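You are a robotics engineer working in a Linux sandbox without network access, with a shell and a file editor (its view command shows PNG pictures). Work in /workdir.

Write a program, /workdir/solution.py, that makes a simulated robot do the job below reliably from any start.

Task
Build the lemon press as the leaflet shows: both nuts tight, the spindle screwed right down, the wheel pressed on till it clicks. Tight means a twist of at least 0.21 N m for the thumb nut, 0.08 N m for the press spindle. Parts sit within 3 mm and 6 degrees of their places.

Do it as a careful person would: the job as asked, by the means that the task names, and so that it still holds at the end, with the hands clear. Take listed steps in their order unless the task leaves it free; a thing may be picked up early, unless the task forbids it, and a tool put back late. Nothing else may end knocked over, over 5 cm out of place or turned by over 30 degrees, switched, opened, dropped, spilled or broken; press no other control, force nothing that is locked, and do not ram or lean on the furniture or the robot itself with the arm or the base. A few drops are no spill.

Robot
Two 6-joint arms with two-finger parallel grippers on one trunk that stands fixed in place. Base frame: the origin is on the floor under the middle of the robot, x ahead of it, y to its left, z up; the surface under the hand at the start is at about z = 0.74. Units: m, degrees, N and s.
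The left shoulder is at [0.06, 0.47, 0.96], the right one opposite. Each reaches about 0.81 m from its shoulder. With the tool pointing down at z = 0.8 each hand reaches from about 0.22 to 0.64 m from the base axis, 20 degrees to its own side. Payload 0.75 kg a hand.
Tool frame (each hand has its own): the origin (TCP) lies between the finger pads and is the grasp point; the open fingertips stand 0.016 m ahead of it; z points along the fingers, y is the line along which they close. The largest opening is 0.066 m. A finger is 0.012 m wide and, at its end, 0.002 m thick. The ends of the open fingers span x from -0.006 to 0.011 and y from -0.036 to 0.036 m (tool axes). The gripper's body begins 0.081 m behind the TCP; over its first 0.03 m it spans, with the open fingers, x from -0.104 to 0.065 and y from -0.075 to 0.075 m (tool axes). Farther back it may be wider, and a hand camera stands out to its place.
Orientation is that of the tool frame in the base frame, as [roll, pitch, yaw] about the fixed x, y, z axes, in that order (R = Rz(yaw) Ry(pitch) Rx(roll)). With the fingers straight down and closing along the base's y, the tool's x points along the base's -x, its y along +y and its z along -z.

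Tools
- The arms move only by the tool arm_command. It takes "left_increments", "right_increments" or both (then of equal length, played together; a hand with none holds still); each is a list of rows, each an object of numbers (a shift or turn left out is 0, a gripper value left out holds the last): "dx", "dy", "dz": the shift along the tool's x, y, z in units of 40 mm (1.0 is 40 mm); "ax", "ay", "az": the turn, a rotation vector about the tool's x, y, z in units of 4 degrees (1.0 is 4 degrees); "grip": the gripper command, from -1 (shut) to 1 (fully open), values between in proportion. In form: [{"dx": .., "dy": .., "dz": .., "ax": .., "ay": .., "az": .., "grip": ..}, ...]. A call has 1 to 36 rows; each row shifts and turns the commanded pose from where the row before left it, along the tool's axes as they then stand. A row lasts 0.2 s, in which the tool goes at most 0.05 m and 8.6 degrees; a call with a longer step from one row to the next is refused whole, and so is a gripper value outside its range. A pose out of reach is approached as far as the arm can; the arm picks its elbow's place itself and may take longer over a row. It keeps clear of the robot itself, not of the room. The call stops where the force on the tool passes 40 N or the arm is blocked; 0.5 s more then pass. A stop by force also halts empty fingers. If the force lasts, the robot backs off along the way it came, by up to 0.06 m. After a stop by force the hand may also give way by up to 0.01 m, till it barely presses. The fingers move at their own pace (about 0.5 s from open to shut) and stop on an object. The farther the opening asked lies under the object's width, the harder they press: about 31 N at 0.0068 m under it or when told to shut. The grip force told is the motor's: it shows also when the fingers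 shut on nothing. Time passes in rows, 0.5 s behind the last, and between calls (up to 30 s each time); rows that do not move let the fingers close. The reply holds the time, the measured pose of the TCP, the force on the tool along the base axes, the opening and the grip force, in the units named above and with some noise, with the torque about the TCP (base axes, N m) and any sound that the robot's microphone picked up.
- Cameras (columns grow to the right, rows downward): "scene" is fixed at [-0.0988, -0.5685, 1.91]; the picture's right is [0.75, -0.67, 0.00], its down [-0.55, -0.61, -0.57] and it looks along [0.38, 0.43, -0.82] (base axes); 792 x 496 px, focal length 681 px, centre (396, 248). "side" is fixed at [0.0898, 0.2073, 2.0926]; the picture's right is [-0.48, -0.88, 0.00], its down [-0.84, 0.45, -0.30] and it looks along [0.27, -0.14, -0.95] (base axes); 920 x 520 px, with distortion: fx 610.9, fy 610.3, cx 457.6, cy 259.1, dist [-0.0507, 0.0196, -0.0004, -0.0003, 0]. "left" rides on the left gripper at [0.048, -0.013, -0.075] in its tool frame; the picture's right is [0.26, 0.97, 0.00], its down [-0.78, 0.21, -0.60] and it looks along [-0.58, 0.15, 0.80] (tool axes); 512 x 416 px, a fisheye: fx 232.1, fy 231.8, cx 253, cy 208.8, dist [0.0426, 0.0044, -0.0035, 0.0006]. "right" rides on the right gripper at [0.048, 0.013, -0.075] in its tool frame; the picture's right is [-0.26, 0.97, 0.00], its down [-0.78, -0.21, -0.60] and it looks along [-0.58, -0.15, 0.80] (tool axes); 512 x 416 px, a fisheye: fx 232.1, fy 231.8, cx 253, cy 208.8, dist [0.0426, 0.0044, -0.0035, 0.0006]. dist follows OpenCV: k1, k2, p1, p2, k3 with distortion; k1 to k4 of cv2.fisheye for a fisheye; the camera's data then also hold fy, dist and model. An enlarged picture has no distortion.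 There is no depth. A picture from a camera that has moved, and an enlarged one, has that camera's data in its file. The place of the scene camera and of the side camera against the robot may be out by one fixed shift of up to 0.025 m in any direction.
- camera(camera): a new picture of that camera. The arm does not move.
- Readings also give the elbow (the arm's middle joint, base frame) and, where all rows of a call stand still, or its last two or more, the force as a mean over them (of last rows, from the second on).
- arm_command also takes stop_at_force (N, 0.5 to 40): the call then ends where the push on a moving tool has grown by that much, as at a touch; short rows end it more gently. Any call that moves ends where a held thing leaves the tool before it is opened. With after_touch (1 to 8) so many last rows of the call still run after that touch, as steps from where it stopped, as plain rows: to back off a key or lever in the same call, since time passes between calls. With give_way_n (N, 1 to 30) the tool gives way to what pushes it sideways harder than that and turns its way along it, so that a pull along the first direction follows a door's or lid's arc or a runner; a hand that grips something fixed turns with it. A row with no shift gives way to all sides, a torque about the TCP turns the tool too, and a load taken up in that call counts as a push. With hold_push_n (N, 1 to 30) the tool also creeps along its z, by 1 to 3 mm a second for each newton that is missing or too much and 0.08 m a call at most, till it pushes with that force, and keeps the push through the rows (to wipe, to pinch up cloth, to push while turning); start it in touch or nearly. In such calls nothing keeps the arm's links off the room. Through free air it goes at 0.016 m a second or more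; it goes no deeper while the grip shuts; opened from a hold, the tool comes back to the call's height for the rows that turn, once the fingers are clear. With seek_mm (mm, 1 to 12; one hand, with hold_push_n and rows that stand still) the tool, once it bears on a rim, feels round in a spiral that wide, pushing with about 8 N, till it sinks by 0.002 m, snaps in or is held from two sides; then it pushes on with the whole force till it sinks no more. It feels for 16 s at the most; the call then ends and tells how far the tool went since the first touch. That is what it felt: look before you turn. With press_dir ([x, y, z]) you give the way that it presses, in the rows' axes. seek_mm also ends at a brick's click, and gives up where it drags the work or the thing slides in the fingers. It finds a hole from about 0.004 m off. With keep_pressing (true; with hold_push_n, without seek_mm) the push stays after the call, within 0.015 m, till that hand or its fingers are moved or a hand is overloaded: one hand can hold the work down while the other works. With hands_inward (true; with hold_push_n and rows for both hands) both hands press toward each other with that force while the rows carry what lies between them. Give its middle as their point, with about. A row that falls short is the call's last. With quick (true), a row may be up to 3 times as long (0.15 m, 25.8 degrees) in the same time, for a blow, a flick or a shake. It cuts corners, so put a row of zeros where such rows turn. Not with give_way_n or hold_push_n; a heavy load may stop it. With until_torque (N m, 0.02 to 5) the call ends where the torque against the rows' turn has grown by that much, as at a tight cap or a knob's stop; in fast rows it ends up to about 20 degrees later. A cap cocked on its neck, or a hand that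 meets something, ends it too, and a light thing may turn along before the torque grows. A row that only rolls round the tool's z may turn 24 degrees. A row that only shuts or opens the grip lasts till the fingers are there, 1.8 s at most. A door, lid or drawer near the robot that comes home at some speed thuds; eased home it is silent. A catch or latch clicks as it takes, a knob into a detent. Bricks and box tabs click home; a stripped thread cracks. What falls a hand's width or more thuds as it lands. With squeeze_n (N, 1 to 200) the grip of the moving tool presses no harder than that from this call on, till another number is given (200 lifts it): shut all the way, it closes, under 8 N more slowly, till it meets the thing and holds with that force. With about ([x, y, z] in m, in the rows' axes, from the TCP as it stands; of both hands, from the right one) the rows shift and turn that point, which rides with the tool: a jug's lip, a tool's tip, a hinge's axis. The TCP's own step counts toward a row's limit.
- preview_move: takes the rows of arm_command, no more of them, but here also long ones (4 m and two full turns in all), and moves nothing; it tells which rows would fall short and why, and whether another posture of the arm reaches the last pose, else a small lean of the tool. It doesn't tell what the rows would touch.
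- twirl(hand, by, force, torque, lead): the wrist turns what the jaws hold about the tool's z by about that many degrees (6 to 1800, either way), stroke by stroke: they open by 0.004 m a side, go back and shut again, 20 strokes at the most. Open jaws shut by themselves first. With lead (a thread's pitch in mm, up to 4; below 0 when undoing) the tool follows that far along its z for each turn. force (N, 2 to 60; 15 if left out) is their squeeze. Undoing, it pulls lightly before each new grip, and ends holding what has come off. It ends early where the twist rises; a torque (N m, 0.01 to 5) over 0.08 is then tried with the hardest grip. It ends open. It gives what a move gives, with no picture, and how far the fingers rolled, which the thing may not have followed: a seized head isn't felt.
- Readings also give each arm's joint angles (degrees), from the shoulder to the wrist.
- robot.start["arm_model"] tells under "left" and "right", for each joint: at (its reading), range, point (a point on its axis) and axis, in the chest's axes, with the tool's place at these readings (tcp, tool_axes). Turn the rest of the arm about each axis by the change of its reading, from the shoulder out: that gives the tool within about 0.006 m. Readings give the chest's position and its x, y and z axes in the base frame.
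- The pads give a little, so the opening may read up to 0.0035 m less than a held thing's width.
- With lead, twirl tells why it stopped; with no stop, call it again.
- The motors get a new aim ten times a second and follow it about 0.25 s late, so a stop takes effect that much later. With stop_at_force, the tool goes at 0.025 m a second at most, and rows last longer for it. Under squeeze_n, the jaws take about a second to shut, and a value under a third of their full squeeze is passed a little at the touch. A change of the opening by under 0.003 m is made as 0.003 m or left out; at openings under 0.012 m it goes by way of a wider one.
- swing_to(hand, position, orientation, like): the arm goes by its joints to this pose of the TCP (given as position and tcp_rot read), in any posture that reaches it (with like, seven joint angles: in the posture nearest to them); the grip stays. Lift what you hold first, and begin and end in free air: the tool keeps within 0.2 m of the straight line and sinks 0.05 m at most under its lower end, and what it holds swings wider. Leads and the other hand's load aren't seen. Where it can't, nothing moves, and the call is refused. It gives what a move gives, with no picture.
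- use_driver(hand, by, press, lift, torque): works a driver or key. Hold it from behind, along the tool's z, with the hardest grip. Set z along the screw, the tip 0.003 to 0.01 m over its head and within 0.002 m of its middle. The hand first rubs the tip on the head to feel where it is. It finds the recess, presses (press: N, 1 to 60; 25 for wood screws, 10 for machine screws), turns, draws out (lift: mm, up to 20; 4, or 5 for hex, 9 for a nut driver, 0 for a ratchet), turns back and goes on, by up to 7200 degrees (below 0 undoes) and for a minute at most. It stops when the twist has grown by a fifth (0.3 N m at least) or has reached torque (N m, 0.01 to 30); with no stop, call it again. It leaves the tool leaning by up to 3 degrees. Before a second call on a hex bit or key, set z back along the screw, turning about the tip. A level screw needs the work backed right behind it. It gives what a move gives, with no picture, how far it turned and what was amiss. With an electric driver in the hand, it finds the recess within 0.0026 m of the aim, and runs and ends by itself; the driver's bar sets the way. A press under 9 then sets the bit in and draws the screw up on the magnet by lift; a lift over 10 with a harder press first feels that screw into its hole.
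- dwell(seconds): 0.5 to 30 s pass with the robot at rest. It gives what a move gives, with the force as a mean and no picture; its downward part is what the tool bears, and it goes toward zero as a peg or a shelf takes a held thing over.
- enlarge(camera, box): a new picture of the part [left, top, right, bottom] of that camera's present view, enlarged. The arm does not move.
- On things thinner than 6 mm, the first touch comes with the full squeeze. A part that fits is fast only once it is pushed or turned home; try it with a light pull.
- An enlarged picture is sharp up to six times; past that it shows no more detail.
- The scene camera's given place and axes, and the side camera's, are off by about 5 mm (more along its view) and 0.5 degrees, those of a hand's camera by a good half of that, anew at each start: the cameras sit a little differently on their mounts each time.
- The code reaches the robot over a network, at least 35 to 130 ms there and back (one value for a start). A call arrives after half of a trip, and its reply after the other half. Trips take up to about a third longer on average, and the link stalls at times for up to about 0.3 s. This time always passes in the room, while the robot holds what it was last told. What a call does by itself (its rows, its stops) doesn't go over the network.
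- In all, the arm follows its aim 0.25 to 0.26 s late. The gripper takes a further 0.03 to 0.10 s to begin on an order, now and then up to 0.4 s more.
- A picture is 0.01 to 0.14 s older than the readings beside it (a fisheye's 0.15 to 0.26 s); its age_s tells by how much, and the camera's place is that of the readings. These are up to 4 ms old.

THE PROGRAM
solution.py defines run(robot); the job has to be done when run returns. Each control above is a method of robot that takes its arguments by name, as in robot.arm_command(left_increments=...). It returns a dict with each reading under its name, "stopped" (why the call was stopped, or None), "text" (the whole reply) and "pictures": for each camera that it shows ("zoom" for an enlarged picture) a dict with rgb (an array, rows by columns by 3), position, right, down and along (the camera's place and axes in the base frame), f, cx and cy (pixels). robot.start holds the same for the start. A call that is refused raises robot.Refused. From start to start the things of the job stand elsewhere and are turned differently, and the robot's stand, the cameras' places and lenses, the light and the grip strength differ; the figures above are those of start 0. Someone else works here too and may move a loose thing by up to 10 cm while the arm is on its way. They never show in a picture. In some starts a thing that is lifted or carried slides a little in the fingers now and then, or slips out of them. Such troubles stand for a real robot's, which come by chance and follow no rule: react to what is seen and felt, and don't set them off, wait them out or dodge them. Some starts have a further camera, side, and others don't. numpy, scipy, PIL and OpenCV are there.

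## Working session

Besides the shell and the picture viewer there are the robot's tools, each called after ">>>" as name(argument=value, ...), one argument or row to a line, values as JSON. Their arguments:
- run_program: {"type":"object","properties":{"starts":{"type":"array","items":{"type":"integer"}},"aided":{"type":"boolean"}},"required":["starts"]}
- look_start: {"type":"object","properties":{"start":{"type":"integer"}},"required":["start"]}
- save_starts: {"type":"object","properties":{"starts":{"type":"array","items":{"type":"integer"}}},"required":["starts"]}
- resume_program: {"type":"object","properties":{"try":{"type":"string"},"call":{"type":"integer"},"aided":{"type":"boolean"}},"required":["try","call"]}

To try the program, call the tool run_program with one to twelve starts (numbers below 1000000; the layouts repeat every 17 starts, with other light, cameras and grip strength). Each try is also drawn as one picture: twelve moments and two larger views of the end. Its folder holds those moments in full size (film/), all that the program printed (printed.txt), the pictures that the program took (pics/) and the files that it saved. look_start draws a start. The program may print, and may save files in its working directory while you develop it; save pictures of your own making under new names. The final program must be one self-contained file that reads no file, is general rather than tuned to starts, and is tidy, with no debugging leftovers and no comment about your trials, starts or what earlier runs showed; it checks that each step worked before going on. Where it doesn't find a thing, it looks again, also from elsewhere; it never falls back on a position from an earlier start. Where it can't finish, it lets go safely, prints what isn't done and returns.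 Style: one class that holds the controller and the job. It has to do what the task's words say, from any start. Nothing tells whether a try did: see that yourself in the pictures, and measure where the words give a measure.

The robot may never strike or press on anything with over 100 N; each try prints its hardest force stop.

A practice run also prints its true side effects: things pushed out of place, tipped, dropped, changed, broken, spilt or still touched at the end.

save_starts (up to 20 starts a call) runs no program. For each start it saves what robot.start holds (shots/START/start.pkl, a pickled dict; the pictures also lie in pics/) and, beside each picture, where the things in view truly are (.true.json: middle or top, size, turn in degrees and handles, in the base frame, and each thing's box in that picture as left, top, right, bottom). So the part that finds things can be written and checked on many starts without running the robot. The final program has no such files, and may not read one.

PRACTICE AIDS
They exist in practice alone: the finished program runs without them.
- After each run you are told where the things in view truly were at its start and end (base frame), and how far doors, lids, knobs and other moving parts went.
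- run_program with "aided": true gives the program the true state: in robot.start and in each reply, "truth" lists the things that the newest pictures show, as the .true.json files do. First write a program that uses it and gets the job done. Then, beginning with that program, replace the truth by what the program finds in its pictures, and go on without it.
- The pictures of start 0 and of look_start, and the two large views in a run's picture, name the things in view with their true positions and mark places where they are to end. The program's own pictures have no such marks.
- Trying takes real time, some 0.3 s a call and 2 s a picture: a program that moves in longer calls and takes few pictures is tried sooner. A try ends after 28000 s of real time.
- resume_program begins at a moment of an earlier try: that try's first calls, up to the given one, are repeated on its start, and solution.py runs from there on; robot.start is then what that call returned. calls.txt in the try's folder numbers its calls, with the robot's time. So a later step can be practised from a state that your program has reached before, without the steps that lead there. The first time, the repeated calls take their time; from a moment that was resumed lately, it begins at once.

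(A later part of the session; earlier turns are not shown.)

```bash
cd /workdir && sed -n 1,400p src/20_shapes.py | tail -n 75; cat case.py; cat dev1.py; cat drops.py; cat cfg.py; cat final.py; cat m2.sh; ls cases | tr '\n' ' '
```

```text
def spindle_shape():
    """Its origin lies under the collar, its z points to the stub."""
    shape = new_shape()
    add_cylinder(shape, 14, 0, COLLAR_HEIGHT, "brass", spacing=2)
    add_cylinder(shape, 5, COLLAR_HEIGHT, STUB_TOP, "steel", spacing=2)
    add_cylinder(shape, 6, 3 - THREAD_LENGTH, 0, "steel", spacing=2)
    add_cylinder(shape, 3.5, -THREAD_LENGTH, 0, "steel")
    for radius, z in ((13.7, 0.5), (13.5, COLLAR_HEIGHT - 0.1), (4.6, STUB_TOP), (3.2, 0.4 - THREAD_LENGTH)):
        add_rim(shape, circle(radius), z, 2)
    return finish(shape, 3)


def wheel_shape():
    shape = new_shape()
    add_cylinder(shape, 12, 0, WHEEL_HEIGHT, "red", spacing=2.5)
    add_ring(shape, 33.8, 41.4, 1.4, 9.8, "red", 24)
    add_rim(shape, circle(37.8), 7.4, 3, 4.2)
    for radius, z, spacing in ((11.8, WHEEL_HEIGHT, 2.5), (11.7, -0.3, 3), (34.05, 9.8, 4), (33.4, 1.3, 4), (41.7, 1.3, 4)):
        add_rim(shape, circle(radius), z, spacing)
    return finish(shape)


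def finger_shape(side):
    """A finger on the tool's positive or negative y, with the jaws shut."""
    def inner(x, z):
        return x, side * FINGER_SLOPE * (TIP_Z - z), z

    def outer(x, z):
        return x, side * min(1.6 + 0.455 * (TIP_Z - z), 27), z

    shape = new_shape()
    blade = [(-1.45, TIP_Z), (8.5, TIP_Z), (18.6, -36), (-19.9, -36)]
    knuckle = [(18.6, -36), (28, -45), (29, -53), (22, -62), (-22, -62), (-27, -55), (-19.9, -36)]
    for outline in (blade, knuckle, rectangle(20, 7, (0, -68))):
        shape.solids.append((np.array([face(x, z) for x, z in outline for face in (inner, outer)]), "dark"))
    add_edge(shape, [outer(16.4, -25), outer(8.5, TIP_Z)], 1.5)
    add_edge(shape, [inner(*blade[3]), inner(*blade[0]), inner(*blade[1])], 1.5)
    return finish(shape)


def palm_shape(side):
    """The rail, the motor, the hand camera and the bracket behind the fingers."""
    shape = new_shape()
    for outline, front, back in ((rectangle(20, 75), -74, -101), (rectangle(32, 27, (-9, 0)), -89, -215),
                                 (rectangle(23, 13, (43, 13 * side)), -68, -93),
                                 (rectangle(40, 23, (-78, 0)), -95, -143)):
        add_prism(shape, outline, back, front, "dark")
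    return finish(shape, 8)


RACK_SLOTS = [shift(34 * k, y, 5) for y in (-26, 26) for k in range(-2, 3)]
STAND_SLOTS = [shift(x, 0, 6) for x in (-27.5, 27.5)]

ROUND = ("hoop", "ram", "tube", "nut", "spindle", "wheel")

# The ways in which each thing can rest on the table, each with the turn after which it looks the same.
UPRIGHT = np.eye(4)
RESTINGS = {"base": [(turn("z", -180), 180)], "pan": [(UPRIGHT, 360)], "rack": [(UPRIGHT, 180)], "stand": [(UPRIGHT, 360)],
            "hoop": [(UPRIGHT, 0)], "wheel": [(UPRIGHT, 0)], "beam": [(UPRIGHT, 180)],
            "nut": [(UPRIGHT, 0), (shift(z=11.2) @ turn("y", 180), 0), (shift(-6, 0, 14.9) @ turn("y", 90), 360)],
            "ram": [(UPRIGHT, 0), (shift(z=36.4) @ turn("y", 110), 360)],
            "spindle": [(shift(z=13.8) @ turn("y", 80.5), 360), (shift(z=THREAD_LENGTH), 0)],
            "stave": [(UPRIGHT, 180), (shift(0, 32, 4.4) @ turn("x", 90), 180), (shift(-32, 0, 8.9) @ turn("y", 90), 180)],
            "tube": [(UPRIGHT, 0), (shift(-46, 0, 9) @ turn("y", 90), 180)]}

# The looks of each material: mean and spread of log(red / green), log(blue / green) and log(green), less the table's.
COLOURS = {"table": [((0, 0, -0.05), (0.04, 0.04, 0.3))],
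           "green": [((-0.17, -0.29, -0.45), (0.13, 0.08, 0.35))],
           "brown": [((0.42, -0.2, -0.85), (0.12, 0.09, 0.35))],
           "wood": [((0.46, -0.42, -0.55), (0.14, 0.11, 0.5))],
           "cream": [((0.2, -0.14, 0.25), (0.07, 0.08, 0.25))],
           "steel": [((0.13, -0.08, -0.35), (0.09, 0.075, 0.55)), ((0.06, -0.04, -0.85), (0.07, 0.06, 0.25))],
           "brass": [((0.33, -0.8, -0.4), (0.13, 0.27, 0.7)), ((0.22, -0.4, -0.7), (0.09, 0.15, 0.4))],
           "gleaming brass": [((0.33, -0.8, -0.4), (0.13, 0.27, 0.7)), ((0.19, -0.3, 0.45), (0.07, 0.22, 0.2))],
           "red": [((1.0, -0.17, -0.85), (0.28, 0.18, 0.45))]}
from off import *
import sys
np.set_printoptions(precision=2,suppress=True,linewidth=200)
def load_case(f):
    d,body,views,restings=pickle.load(open(f,'rb')); b=PressBuilder.__new__(PressBuilder); b.__dict__.update(d)
    fresh=PressBuilder(Record(start=pickle.load(open('/workdir/cases/start.pkl','rb'))))
    for x,y in zip(b.bodies,fresh.bodies): assert x.kind==y.kind; x.shape=y.shape
    for v in views: v.image=cv2.GaussianBlur(v.picture['rgb'].astype(np.float32),(0,0),0.7)
    return b,body,views,RESTINGS[body.kind]
def why(b,body,views,restings,talk=True):
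    C=sorted((g for v in views for g in sum((b.candidates(v,body,*r) for r in restings),[])),key=lambda g:-g[0])
    for s,p,v in C[:14*talk]: print(round(float(s),2),place_points(p,body.shape.middle).round(),p[:3,2],[v is w for w in views].index(True))
    ob,rs,ev=b.observe,b.resemblance,b.evidence; tr=[]
    b.observe=lambda *a:(tr.append(round(float(r:=ob(*a)),2)),r)[1]; b.resemblance=lambda *a:(tr.append(np.round(r:=rs(*a),2)),r)[1]
    def e(v,x):
        tr.clear(); r=ev(v,x)
        if tr and tr[0][0]>=.5 and talk: print([v is w for w in views].index(True),place_points(b.where(x),x.shape.middle).round(),b.where(x)[:3,2],round(float(r),2),*tr)
        return r
    b.evidence=e; print('FOUND',b.find(body,views,restings),place_points(b.where(body),body.shape.middle).round(),b.where(body)[:3,2])
if __name__=='__main__':
    for f in sys.argv[1:]:
        if f!='-q': print(f); why(*load_case(f),'-q' not in sys.argv)
import functools,io
def P(T): return np.round(np.r_[T[:3,3],Rotation.from_matrix(T[:3,:3]).as_euler('ZYX',True)],1)
def brief(x):
    if isinstance(x,Record):
        if hasattr(x,'side'): return x.side[0].upper()
        if hasattr(x,'kind'): return x.kind
        if hasattr(x,'cost') and hasattr(x,'arm'): return f'<{x.arm.side} cost {x.cost:.2f} tilt {angle_between(x.pick[:3,2],-UP):.0f}/{angle_between(x.put[:3,2],-UP):.0f} {x.grasp.use}>'
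        return '.'
    if isinstance(x,np.ndarray): return str(P(x)) if x.shape==(4,4) else str(x.round(1)) if x.size<7 else '#'
    if isinstance(x,(float,np.floating)): return f'{x:.2f}'
    if isinstance(x,(list,tuple)): return '('+','.join(map(brief,x))+')' if len(x)<5 else '#'
    return str(x)[:40]
DEPTH=[0]
def traced(name,extra=None,head=False,quiet=False):
    f=getattr(PressBuilder,name)
    def g(s,*a,**k):
        if head: log(' '*DEPTH[0]+f'[{len(s.robot.rec)-1} t{s.robot.t:.0f}]>',name,*map(brief,a))
        DEPTH[0]+=head; t0=time.process_time(); pre=extra(s,a,None) if extra else None
        try: r=f(s,*a,**k)
        except PressBuilder.Trouble as e:
            if not getattr(e,'told',0): log(' '*DEPTH[0]+'TROUBLE',name,e); e.told=1
            raise
        finally: DEPTH[0]-=head
        dt=time.process_time()-t0
        if not head and not(quiet and r is None): log(' '*DEPTH[0]+f'[{len(s.robot.rec)-1}]',name,*[brief(x) for x in a if isinstance(x,Record) and hasattr(x,'kind')],'->',brief(r) if not isinstance(r,dict) else '',extra(s,a,pre) if extra else '',f'cpu{dt:.1f}' if dt>.6 else '')
        return r
    setattr(PressBuilder,name,g)
def x_conf(s,a,pre):
    if pre is None: s.obs=[]; return invert(s.where(a[0].camera))@s.where(a[1])@shift(*a[1].shape.middle)
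    T=invert(s.where(a[0].camera))@s.where(a[1])@shift(*a[1].shape.middle); return f'{twist_between(pre,T).round(1)} {s.obs}'
def x_move(s,a,pre): return 1 if pre is None else f'miss {(s.where(a[0])-a[1])[:3,3].round(1)} calls {len(s.robot.rec)-s.n0}' if 1 else 0
def x_move(s,a,pre):
    if pre is None: return len(s.robot.rec)
    return f'miss {(s.where(a[0])-a[1])[:3,3].round(1)} n{len(s.robot.rec)-pre}'
_obs,_res=PressBuilder.observe,PressBuilder.resemblance
def obs(s,v,b): r=_obs(s,v,b); s.__dict__.setdefault('obs',[]).append(round(float(r),2)); return r
def res(s,v,b): r=_res(s,v,b); s.__dict__.setdefault('obs',[]).append([round(float(x),2) for x in r]); return r
PressBuilder.observe,PressBuilder.resemblance=obs,res
for n in 'put_down look_round pick put_in set_aside search recover survey draw_base_near check_seat line_up close_in'.split()+[n for n in 'start_thread screw_home press_on offer hand_over'.split() if hasattr(PressBuilder,n)]: traced(n,head=True)
traced('confirm',x_conf); traced('settle',x_move); traced('lower',x_move); traced('travel',x_move); traced('plan',quiet=True); traced('stroke',lambda s,a,p:1 if p is None else f'wound {s.wound(a[0]):.0f}'); traced('take_thread',lambda s,a,p:1 if p is None else f'z {a[1].pose[2,3]:.1f} tcp {(invert(s.where(a[1]))@s.where(a[0]))[:3,3].round(1)}'); traced('find',lambda s,a,p: 1 if p is None else P(s.where(a[0])))
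def x_push(s,a,p):
    if p is None: return 1
    r=s.robot.rec[-1]; arm=a[0]
    return f"F {r[arm.side+'_force']} T {r[arm.side+'_ft_torque']} lead {(arm.aim-arm.joints).round(2)} tcp {P(s.where(arm))} load {P(invert(s.where(s.base))@s.where(arm.held)) if arm.held else ''} "+' | '.join(l for l in r['text'].splitlines() if not l.startswith(('left','right','chest','time')))
traced('push',x_push); traced('set_grip',lambda s,a,p: 1 if p is None else f'open {a[0].opening:.1f} f {a[0].grip_force}'); traced('plan_base',lambda s,a,p:1)
_look=PressBuilder.look
def look(s,arm):
    v=_look(s,arm); s.robot.rec[-1]['belief']=[(b.kind,s.where(b)) for b in s.bodies]; return v
PressBuilder.look=look
def state(b):
    r=b.robot; b.robot=None
    for a in b.arms.values():
        if getattr(a,'view',None): a.view.slopes={}; a.view.colours={}
    d=pickle.dumps({k:v for k,v in b.__dict__.items()}); b.robot=r; return d
def run(robot):
    spy=Spy(robot); b=PressBuilder(spy); t0=time.time(); steps=STEPS
    if RESUME:
        fresh=b.bodies; b.__dict__.update(pickle.load(open(RESUME,'rb'))); b.robot=spy; b.note(robot.start)
        for x,y in zip(b.bodies,fresh): x.shape=y.shape
    try:
        for name in steps:
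            spy.tag=name if isinstance(name,str) else 'x'; log('=====',name,len(spy.rec)-1,'t',spy.t,'real',round(time.time()-t0),'cpu',round(time.process_time()))
            if name=='draw_base_near': b.persist(b.draw_base_near)
            elif isinstance(name,str): getattr(b,name)()
            else: name(b)
            open(f'after_{spy.tag}_{len(spy.rec)-1}.pkl','wb').write(state(b))
        print('DONE')
    except Exception as e: log(traceback.format_exc()); print('EXC',spy.tag,repr(e))
    spy.save(); print('real',round(time.time()-t0),'robot',spy.t)
# dev only: opens the fingers in mid-carry, to practise recovery
import zlib
_travel=PressBuilder.travel; _get=Spy.__getattr__; PLAN={}
def spy_get(s,name):
    f=_get(s,name)
    if name!='arm_command' or not s.__dict__.get('inject'): return f
    def g(**k):
        side,row,opening=s.inject; s.inject=None; rows=[dict(r) for r in k[side+'_increments']]
        row=min(row,len(rows)-1); rows=(rows+[{'dx':0.}]*3)[:row+3]
        rows[row]['grip']=min(1,2*opening/WIDEST-1); rows[row+2]['grip']=-1.; log('INJECT row',row,'of',len(k[side+'_increments']))
        r=f(**{side+'_increments':rows}); r['stopped']='injected drop'; s.rec[-1]['stopped']=r['stopped']; return r
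    return g
Spy.__getattr__=spy_get
def travel(s,arm,goal,opening=None):
    if not PLAN:
        rng=PLAN['rng']=np.random.default_rng(zlib.crc32(str(s.robot.start['left_force']+s.robot.start['right_position']).encode()))
        for kind in rng.choice(DROP_KINDS,DROPS,replace=False): PLAN[str(kind)]=[int(rng.integers(dict(stave=10,tube=2,spindle=2).get(kind,1)))]
        PLAN['nut']=[int(rng.integers(2,5))]; PLAN['tube']=[int(rng.integers(2))]; log('DROPS',PLAN); PLAN['n']={}
    if arm.held and getattr(arm,'fresh',0):
        arm.fresh=0; kind=arm.held.kind; n=PLAN['n'][kind]=PLAN['n'].get(kind,-1)+1
        if n in PLAN.get(kind,()):
            rng=PLAN['rng']; s.renew_aim(arm); s.robot.inject=(arm.side,int(rng.integers(2,6) if rng.random()<.7 else rng.integers(2,16)),arm.opening+9); log('DROP',kind)
    return _travel(s,arm,goal,opening)
PressBuilder.travel=travel
_pick=PressBuilder.pick
def pick(s,arm,*a): _pick(s,arm,*a); arm.fresh=1
PressBuilder.pick=pick
DROP_KINDS=['hoop','ram','beam','spindle','wheel']; DROPS=4
RESUME=None
STEPS='survey fit_pan fit_staves fit_hoop fit_ram fit_tubes fit_beam fit_nuts fit_spindle fit_wheel stand_down'.split()
def run(robot):
    PressBuilder(robot).build()
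export OMP_NUM_THREADS=1 OPENBLAS_NUM_THREADS=1; python3 build.py; A=("$@"); h=$(( (${#A[@]}+1)/2 ))
(python3 mock.py "${A[@]:0:$h}" > v/o1.txt 2>&1 & sleep 1; python3 mock.py "${A[@]:$h}" > v/o2.txt 2>&1; wait); cat v/o1.txt v/o2.txt
021_start52_nut_52.pkl 021_start53_nut_50.pkl 021_start60_beam_496.pkl 021_start67_tube_480.pkl 021_start67_tube_511.pkl 021_start67_tube_537.pkl 022_start68_beam_586.pkl 022_start68_nut_51.pkl 022_start68_nut_751.pkl 022_start68_pan_147.pkl 022_start68_spindle_880.pkl 022_start68_wheel_1028.pkl 022_start69_beam_641.pkl 022_start69_hoop_454.pkl 022_start69_nut_685.pkl 022_start69_nut_74.pkl 022_start69_ram_500.pkl 022_start69_spindle_1008.pkl 022_start69_spindle_1037.pkl 022_start69_spindle_1063.pkl 022_start69_spindle_951.pkl 022_start70_nut_73.pkl 022_start70_pan_134.pkl 022_start70_stave_228.pkl 022_start70_stave_258.pkl 022_start70_stave_284.pkl 022_start71_nut_50.pkl 022_start71_pan_123.pkl 022_start71_tube_460.pkl 022_start72_nut_75.pkl 022_start72_tube_554.pkl 022_start73_nut_74.pkl 022_start73_pan_138.pkl 022_start73_stave_414.pkl 022_start74_hoop_455.pkl 022_start74_nut_50.pkl 022_start74_nut_84.pkl 022_start74_ram_495.pkl 022_start74_tube_573.pkl 022_start75_nut_54.pkl 022_start75_stave_404.pkl 022_start75_stave_434.pkl 022_start75_stave_460.pkl 022_start76_nut_74.pkl 022_start76_stave_232.pkl 022_start76_stave_262.pkl 022_start76_stave_288.pkl 022_start78_nut_56.pkl 022_start78_stave_429.pkl 022_start78_stave_459.pkl 023_start79_hoop_551.pkl 023_start79_nut_67.pkl 023_start79_ram_624.pkl 023_start79_tube_700.pkl 023_start79_tube_731.pkl 023_start80_hoop_404.pkl 023_start80_ram_444.pkl 023_start80_spindle_877.pkl 023_start80_spindle_907.pkl 023_start80_spindle_933.pkl 023_start81_nut_65.pkl 023_start82_hoop_416.pkl 023_start82_ram_457.pkl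 023_start83_hoop_384.pkl 023_start83_ram_430.pkl 023_start83_ram_460.pkl 023_start83_ram_486.pkl 023_start84_beam_540.pkl 023_start84_nut_685.pkl 023_start84_ram_452.pkl 023_start84_spindle_809.pkl 023_start84_spindle_840.pkl 023_start84_spindle_866.pkl 023_start85_hoop_401.pkl 023_start85_tube_514.pkl 023_start85_tube_545.pkl 023_start85_tube_571.pkl 023_start86_hoop_430.pkl 023_start86_hoop_460.pkl 023_start86_hoop_486.pkl 023_start87_hoop_452.pkl 023_start87_hoop_460.pkl 023_start87_hoop_468.pkl 023_start87_hoop_476.pkl 023_start87_pan_114.pkl 023_start88_beam_623.pkl 023_start88_hoop_376.pkl 023_start88_nut_707.pkl 023_start88_ram_418.pkl 023_start88_ram_436.pkl 023_start88_tube_519.pkl 023_start88_tube_550.pkl 023_start88_wheel_1082.pkl pre_fit_spindle_0.pkl pre_fit_spindle_4.pkl pre_fit_spindle_5.pkl pre_fit_staves_4.pkl pre_fit_staves_5.pkl pre_fit_staves_6.pkl pre_fit_staves_7.pkl pre_fit_tubes_0.pkl pre_fit_tubes_1.pkl pre_fit_tubes_2.pkl pre_fit_tubes_3.pkl pre_fit_tubes_4.pkl pre_fit_tubes_5.pkl start.pkl 
```

```bash
cd /workdir; cat mock.py; cat t66.py
```

```text
# kinematic mock: vision bypassed, layouts from a pickled belief
from off import *
import sys,traceback
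class Mock(PressBuilder):
    def play(s,moves,opening=None,**o):
        n=0
        for arm,aims in moves:
            aims=list(aims); n=max(n,sum(len(s.rows_to(arm,a)) for a in aims)); arm.joints=aims[-1]
            if opening is not None: arm.opening=opening if opening>0 else s.width-1
        s.t+=.2*n+.6; s.latest=Record(stances=[(a.joints,a.opening) for a in s.arms.values()]); s.revisit(s.latest)
    def leads(s,arm,j): return np.zeros((2,6))
    def renew_aim(s,arm): pass
    def watch_load(s,*a): s.looks+=1
    def look(s,arm): s.looks+=1
    def confirm(s,*a): return True
    def close_in(s,arm,body,grasp): s.width=grasp.width; super().close_in(arm,body,grasp)
    def pick(s,arm,body,grasp):
        s.note_.append(f'{body.kind}{arm.side[0].upper()}{angle_between((s.where(body)@grasp.pose)[:3,2],-UP):.0f}'); super().pick(arm,body,grasp)
    def line_up(s,arm,goal,seat,*a):
        super().line_up(arm,goal,seat,*a); s.note_[-1]+=f'>{angle_between(s.where(arm)[:3,2],-UP):.0f}'+('t' if goal.parent is None else '')
    def start_thread(s,arm,goal,seat): s.put_in(arm,goal,seat)
    def screw_home(s,*a): pass
    def press_on(s,arm,goal,seat): goal.loose=False; s.put_in(arm,goal,seat)
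    def shows(s,*a): return True
    def persist(s,action,*a): return action(*a)
def mock(path,steps):
    b=Mock.__new__(Mock); b.__dict__.update(pickle.load(open(path,'rb'))); b.t=0; b.looks=0; b.note_=[]
    for a in b.arms.values(): a.aim=a.joints
    for x in b.bodies: x.__dict__.setdefault("places",[]); x.__dict__.setdefault("last_seen",None)
    t0=time.time()
    try:
        for n in steps:
            getattr(b,n)()
            if n=='fit_pan': T=b.where(b.base); b.note_.append(f'BASE({T[0,3]:.0f},{T[1,3]:.0f},{yaw_of(T):.0f};front {b.front:.0f})')
    except PressBuilder.Trouble as e: b.note_.append('TROUBLE '+str(e)); b.tb=traceback.format_exc()
    return b,f"t{b.t:.0f} looks{b.looks} cpu{time.time()-t0:.0f} "+' '.join(b.note_).replace('staveL0>0 ','s')
if __name__=='__main__':
    exec(open('cfg.py').read())
    for p in sys.argv[1:]: print(p.split('/')[-1],mock(p,STEPS[1:])[1],flush=True)
# mock: a part dropped at random spots near where it was picked: t66.py kind resting n lay/..
from mock import *
import copy
kind,ri,n=sys.argv[1],int(sys.argv[2]),int(sys.argv[3])
start=pickle.load(open('cases/start.pkl','rb')); fresh=PressBuilder(Record(start=start)); rng=np.random.default_rng(2)
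order='fit_pan fit_staves fit_hoop fit_ram fit_tubes fit_beam fit_nuts fit_spindle fit_wheel'.split()
step=next(s for s in order if kind in s)
import os
for p in sys.argv[4:]:
    c=f'cases/pre_{step}_{os.path.basename(p)}'
    if not os.path.exists(c):
        b,_=mock(p,order[:order.index(step)]); pickle.dump(b.__dict__,open(c,'wb'))
    for k in range(n):
        b=Mock.__new__(Mock); b.__dict__.update(pickle.load(open(c,'rb'))); b.note_=[]
        for x,y in zip(b.bodies,fresh.bodies): x.shape=y.shape
        x=[x for x in b.bodies if x.kind==kind][0]; T=b.where(x); tree=cKDTree(b.obstacles(x,*b.arms.values())[:,:2])
        while True:
            xy=T[:2,3]+(b.where(b.base)[:2,3]-T[:2,3])*rng.uniform(0,.7)+rng.normal(0,50,2); P_=on_table(*xy,rng.uniform(0,360))@RESTINGS[kind][ri][0]
            pts=place_points(P_,x.shape.skin)
            if tree.query(pts[:,:2])[0].min()>3 and pts[:,0].min()>b.front: break
        gap=tree.query(pts[:,:2])[0].min()
        b.put(x,None,P_,np.zeros(6)); x.rise=RISE; t0=time.time()
        try: getattr(b,step)(); r='ok'
        except PressBuilder.Trouble as e: r='TROUBLE '+str(e)
        print(os.path.basename(p),xy.round(),f'gap {gap:.0f} cpu {time.time()-t0:.0f}',' '.join(b.note_).replace('staveL0>0','s'),r,flush=True)
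```

```bash
cd /workdir && cat ed.py && cat src/10_geometry.py | sed -n 1,75p && cat allcases.py && cat src/65_screw.py
```

```text
def sub(f,a,b,n=1):
    p='/workdir/src/'+f if not f.startswith('/') else f; s=open(p).read(); assert s.count(a)>=1,(f,a[:60]); assert n!=1 or s.count(a)==1,('many',f,a[:60]); open(p,'w').write(s.replace(a,b))
def method(f,name,text):
    """replace a whole method (incl. decorator) by text"""
    import re
    p='/workdir/src/'+f; s=open(p).read()
    m=re.search(r'(    @staticmethod\n)?    def '+name+r'\(.*?(?=\n    (?:@|def |# ---)|\Z)',s,re.S); assert m,name
    open(p,'w').write(s[:m.start()]+(text.strip('\n')+'\n' if text else '')+s[m.end()+(0 if text else 1):])
"""Builds the lemon press with two arms.

Lengths are in millimetres and angles in degrees. A pose is a 4 x 4 matrix; a twist is a shift followed by a
rotation vector. The poses of all things and the arms' calibration form one Kalman filter, which is fed by
fitting the edges of each thing's shape to the cameras' pictures.
"""
import contextlib
import itertools
from types import SimpleNamespace as Record

import cv2
import numpy as np
from scipy.ndimage import binary_erosion
from scipy.spatial import ConvexHull, cKDTree
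from scipy.spatial.transform import Rotation

TABLE = 740.0
RADIAN = np.pi / 180
UP = np.array([0.0, 0.0, 1.0])


# ---------------------------------------------------------------------------------------------------- geometry

def shift(x=0.0, y=0.0, z=0.0):
    pose = np.eye(4)
    pose[:3, 3] = x, y, z
    return pose


def turn(axis, angle):
    i, j = {"x": (1, 2), "y": (2, 0), "z": (0, 1)}[axis]
    pose = np.eye(4)
    pose[i, i] = pose[j, j] = np.cos(angle * RADIAN)
    pose[j, i] = np.sin(angle * RADIAN)
    pose[i, j] = -pose[j, i]
    return pose


def on_table(x, y, yaw=0.0):
    return shift(x, y, TABLE) @ turn("z", yaw)


def yaw_of(pose):
    return np.arctan2(pose[1, 0], pose[0, 0]) / RADIAN


def angle_between(a, b):
    return np.arctan2(length(np.cross(a, b)), np.dot(a, b)) / RADIAN


def length(vectors):
    return np.linalg.norm(vectors, axis=-1)


def unit(vectors):
    return vectors / (length(vectors)[..., None] + 1e-12)


def spread_out(points, count):
    """The indices of that many points which lie far from each other."""
    picks, distance = [0], length(points - points[0])
    while len(picks) < min(count, len(points)):
        picks.append(int(distance.argmax()))
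        distance = np.minimum(distance, length(points - points[picks[-1]]))
    return picks


def place_points(pose, points):
    return points @ pose[:3, :3].T + pose[:3, 3]


def invert(pose):
    inverse = np.eye(4)
    inverse[:3, :3] = pose[:3, :3].T
    inverse[:3, 3] = -pose[:3, 3] @ pose[:3, :3]
import glob,re,sys
for d in sorted(glob.glob('runs/02[23]_start*')):
    L=open(d+'/log.txt').read().split('\n'); step=None; jobs={}
    for i,l in enumerate(L):
        if l.startswith('====='): step=int(l.split()[2])
        m=re.match(r'\s*\[(\d+)\] find (\w+)',l)
        if m and step>0: jobs.setdefault(step,[]).append(int(m[1]))
    for st,ks in jobs.items(): print(d[5:],st,min(max(ks),ks[min(len(ks)-1,3)])+1)

    # ----------------------------------------------------------------------------------------------- screwing

    @staticmethod
    def wound(arm):
        """How far the wrist has turned from the beginning of a stroke."""
        return arm.joints[5] * JOINT_SIGNS[arm.side][5] + STROKE / 2

    def stroke(self, arm, degrees, pace=23.0, **options):
        """Turns what the fingers hold and gives the twist that it then resists with."""
        reply = self.roll(arm, degrees, pace, **options)
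        return max(reply[arm.side + "_ft_torque"][2], options.get("until_torque", 0) if reply["stopped"] else 0)

    def start_thread(self, arm, goal, seat):
        """Works the load down to its thread, gives it the first turn under a light push and opens the fingers."""
        body, seat = arm.held, seat @ turn("z", self.wound(arm))
        self.travel(arm, self.above(arm, goal, seat, goal.entry + HOVER))
        self.watch_load(arm, goal.marks)
        self.enter(arm, goal, seat)
        for height in np.arange(goal.entry - goal.lead_in - 3.5, goal.thread + 4, -3.5):
            stage = self.above(arm, goal, seat, height)
            self.slide(arm, stage, 3)
            self.roll(arm, 60)
            self.roll(arm, -60)
            if self.where(arm)[2, 3] > stage[2, 3] + 4.5:
                self.back_out(arm, goal, seat, "sticks in its hole")
        if self.lower(arm, self.above(arm, goal, seat, goal.thread - 3), 3) > 6.5:
            self.back_out(arm, goal, seat, "sticks before its thread")
        self.roll(arm, STROKE, until_torque=0.2)
        self.watch_load(arm)
        height = (invert(self.where(goal.parent)) @ self.where(body))[2, 3]
        self.put(body, goal.parent, shift(*seat[:2, 3], height), [0.2, 0.2, 1, 0.2, 0.2, 0])
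        arm.held = None
        self.slide(arm, self.where(arm))
        self.set_grip(arm, arm.grasp.opening)

    def take_thread(self, arm, body, goal, squeeze):
        """Winds the wrist back and shuts the fingers on a part that sits on its thread, wherever the hand is."""
        grasp = next(grasp for grasp in GRASPS[body.kind] if grasp.use == "twirl")

        def wound_back():
            pose = self.where(body) @ grasp.pose
            joints = self.line(arm, pose, pose, 1)[0]
            return pose @ turn("z", -joints[5] * JOINT_SIGNS[arm.side][5] - STROKE / 2)

        if length(self.where(arm)[:3, 3] - wound_back()[:3, 3]) > 12:
            self.park(self.other(arm))
            self.close_in(arm, body, Record(**dict(vars(grasp), pose=invert(self.where(body)) @ wound_back())))
        if arm.opening < grasp.width + 4:
            self.set_grip(arm, grasp.opening)
        self.renew_aim(arm)
        sunk = wound_back()[2, 3] - self.where(arm)[2, 3]
        if sunk > 0.5:
            self.slide(arm, shift(z=sunk + 1) @ self.where(arm), 2, rest=1)
        self.roll(arm, -self.wound(arm), rest=2)
        self.loosen(body, [0, 0, 1 + goal.pitch / 2, 0, 0, 0])
        if not self.sight(self.look(arm), body):
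            self.let_go(arm, grasp.opening)
            self.lost = body
            raise self.Trouble(f"the {body.kind} is not on its thread")
        self.settle(arm, wound_back(), 0.9, height=0.6)
        self.set_grip(arm, 0, squeeze_n=squeeze)
        if abs(arm.opening + 1 - grasp.width) > 3:
            self.let_go(arm, grasp.opening)
            raise self.Trouble(f"the fingers missed the {body.kind}")

    def catch_thread(self, arm, body, goal):
        """Lifts a part that has slid past the start of its thread, and lets it down on that slowly."""
        for height in (goal.thread + 4, goal.thread - 3):
            before = self.where(arm)
            self.slide(arm, shift(z=goal.seat[2, 3] + height - body.pose[2, 3]) @ before, 1.2, rest=1)
            body.pose = shift(z=self.where(arm)[2, 3] - before[2, 3]) @ body.pose
        self.loosen(body, [0, 0, 2, 0, 0, 0])

    def screw_home(self, body, goal):
        """Runs a part down its thread with a light grip, then tightens it in small steps, well past its torque."""
        arm = self.arms[min(goal.sides, key=lambda side: length(self.where(body)[:3, 3] - SHOULDER[side]))]
        try:
            for _ in range(int(1.5 * goal.thread / goal.pitch * 360 / STROKE) + 3):
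                self.take_thread(arm, body, goal, LIGHT_GRIP)
                near = body.pose[2, 3] < goal.seat[2, 3] + 2 + goal.pitch
                if self.stroke(arm, STROKE, 12 if near else 23, until_torque=0.13) >= 0.13:
                    break
            else:
                self.catch_thread(arm, body, goal)
                raise self.Trouble(f"the {body.kind} does not come to its stop")
            self.take_thread(arm, body, goal, goal.grip)
            twists = []
            while len(twists) < 13 and max(twists, default=0) < goal.torque + 0.13:
                twists.append(self.stroke(arm, 2))
            self.roll(arm, (arm.joints - arm.aim)[5] * JOINT_SIGNS[arm.side][5])
        finally:
            self.set_grip(arm, 2 * body.shape.half[0] + 14, squeeze_n=HARD_GRIP)
        if body.pose[2, 3] > goal.seat[2, 3] + 3 or max(twists) < goal.torque + 0.06:
            raise self.Trouble(f"the {body.kind} is not tight")
        self.let_go(arm, arm.opening)
```

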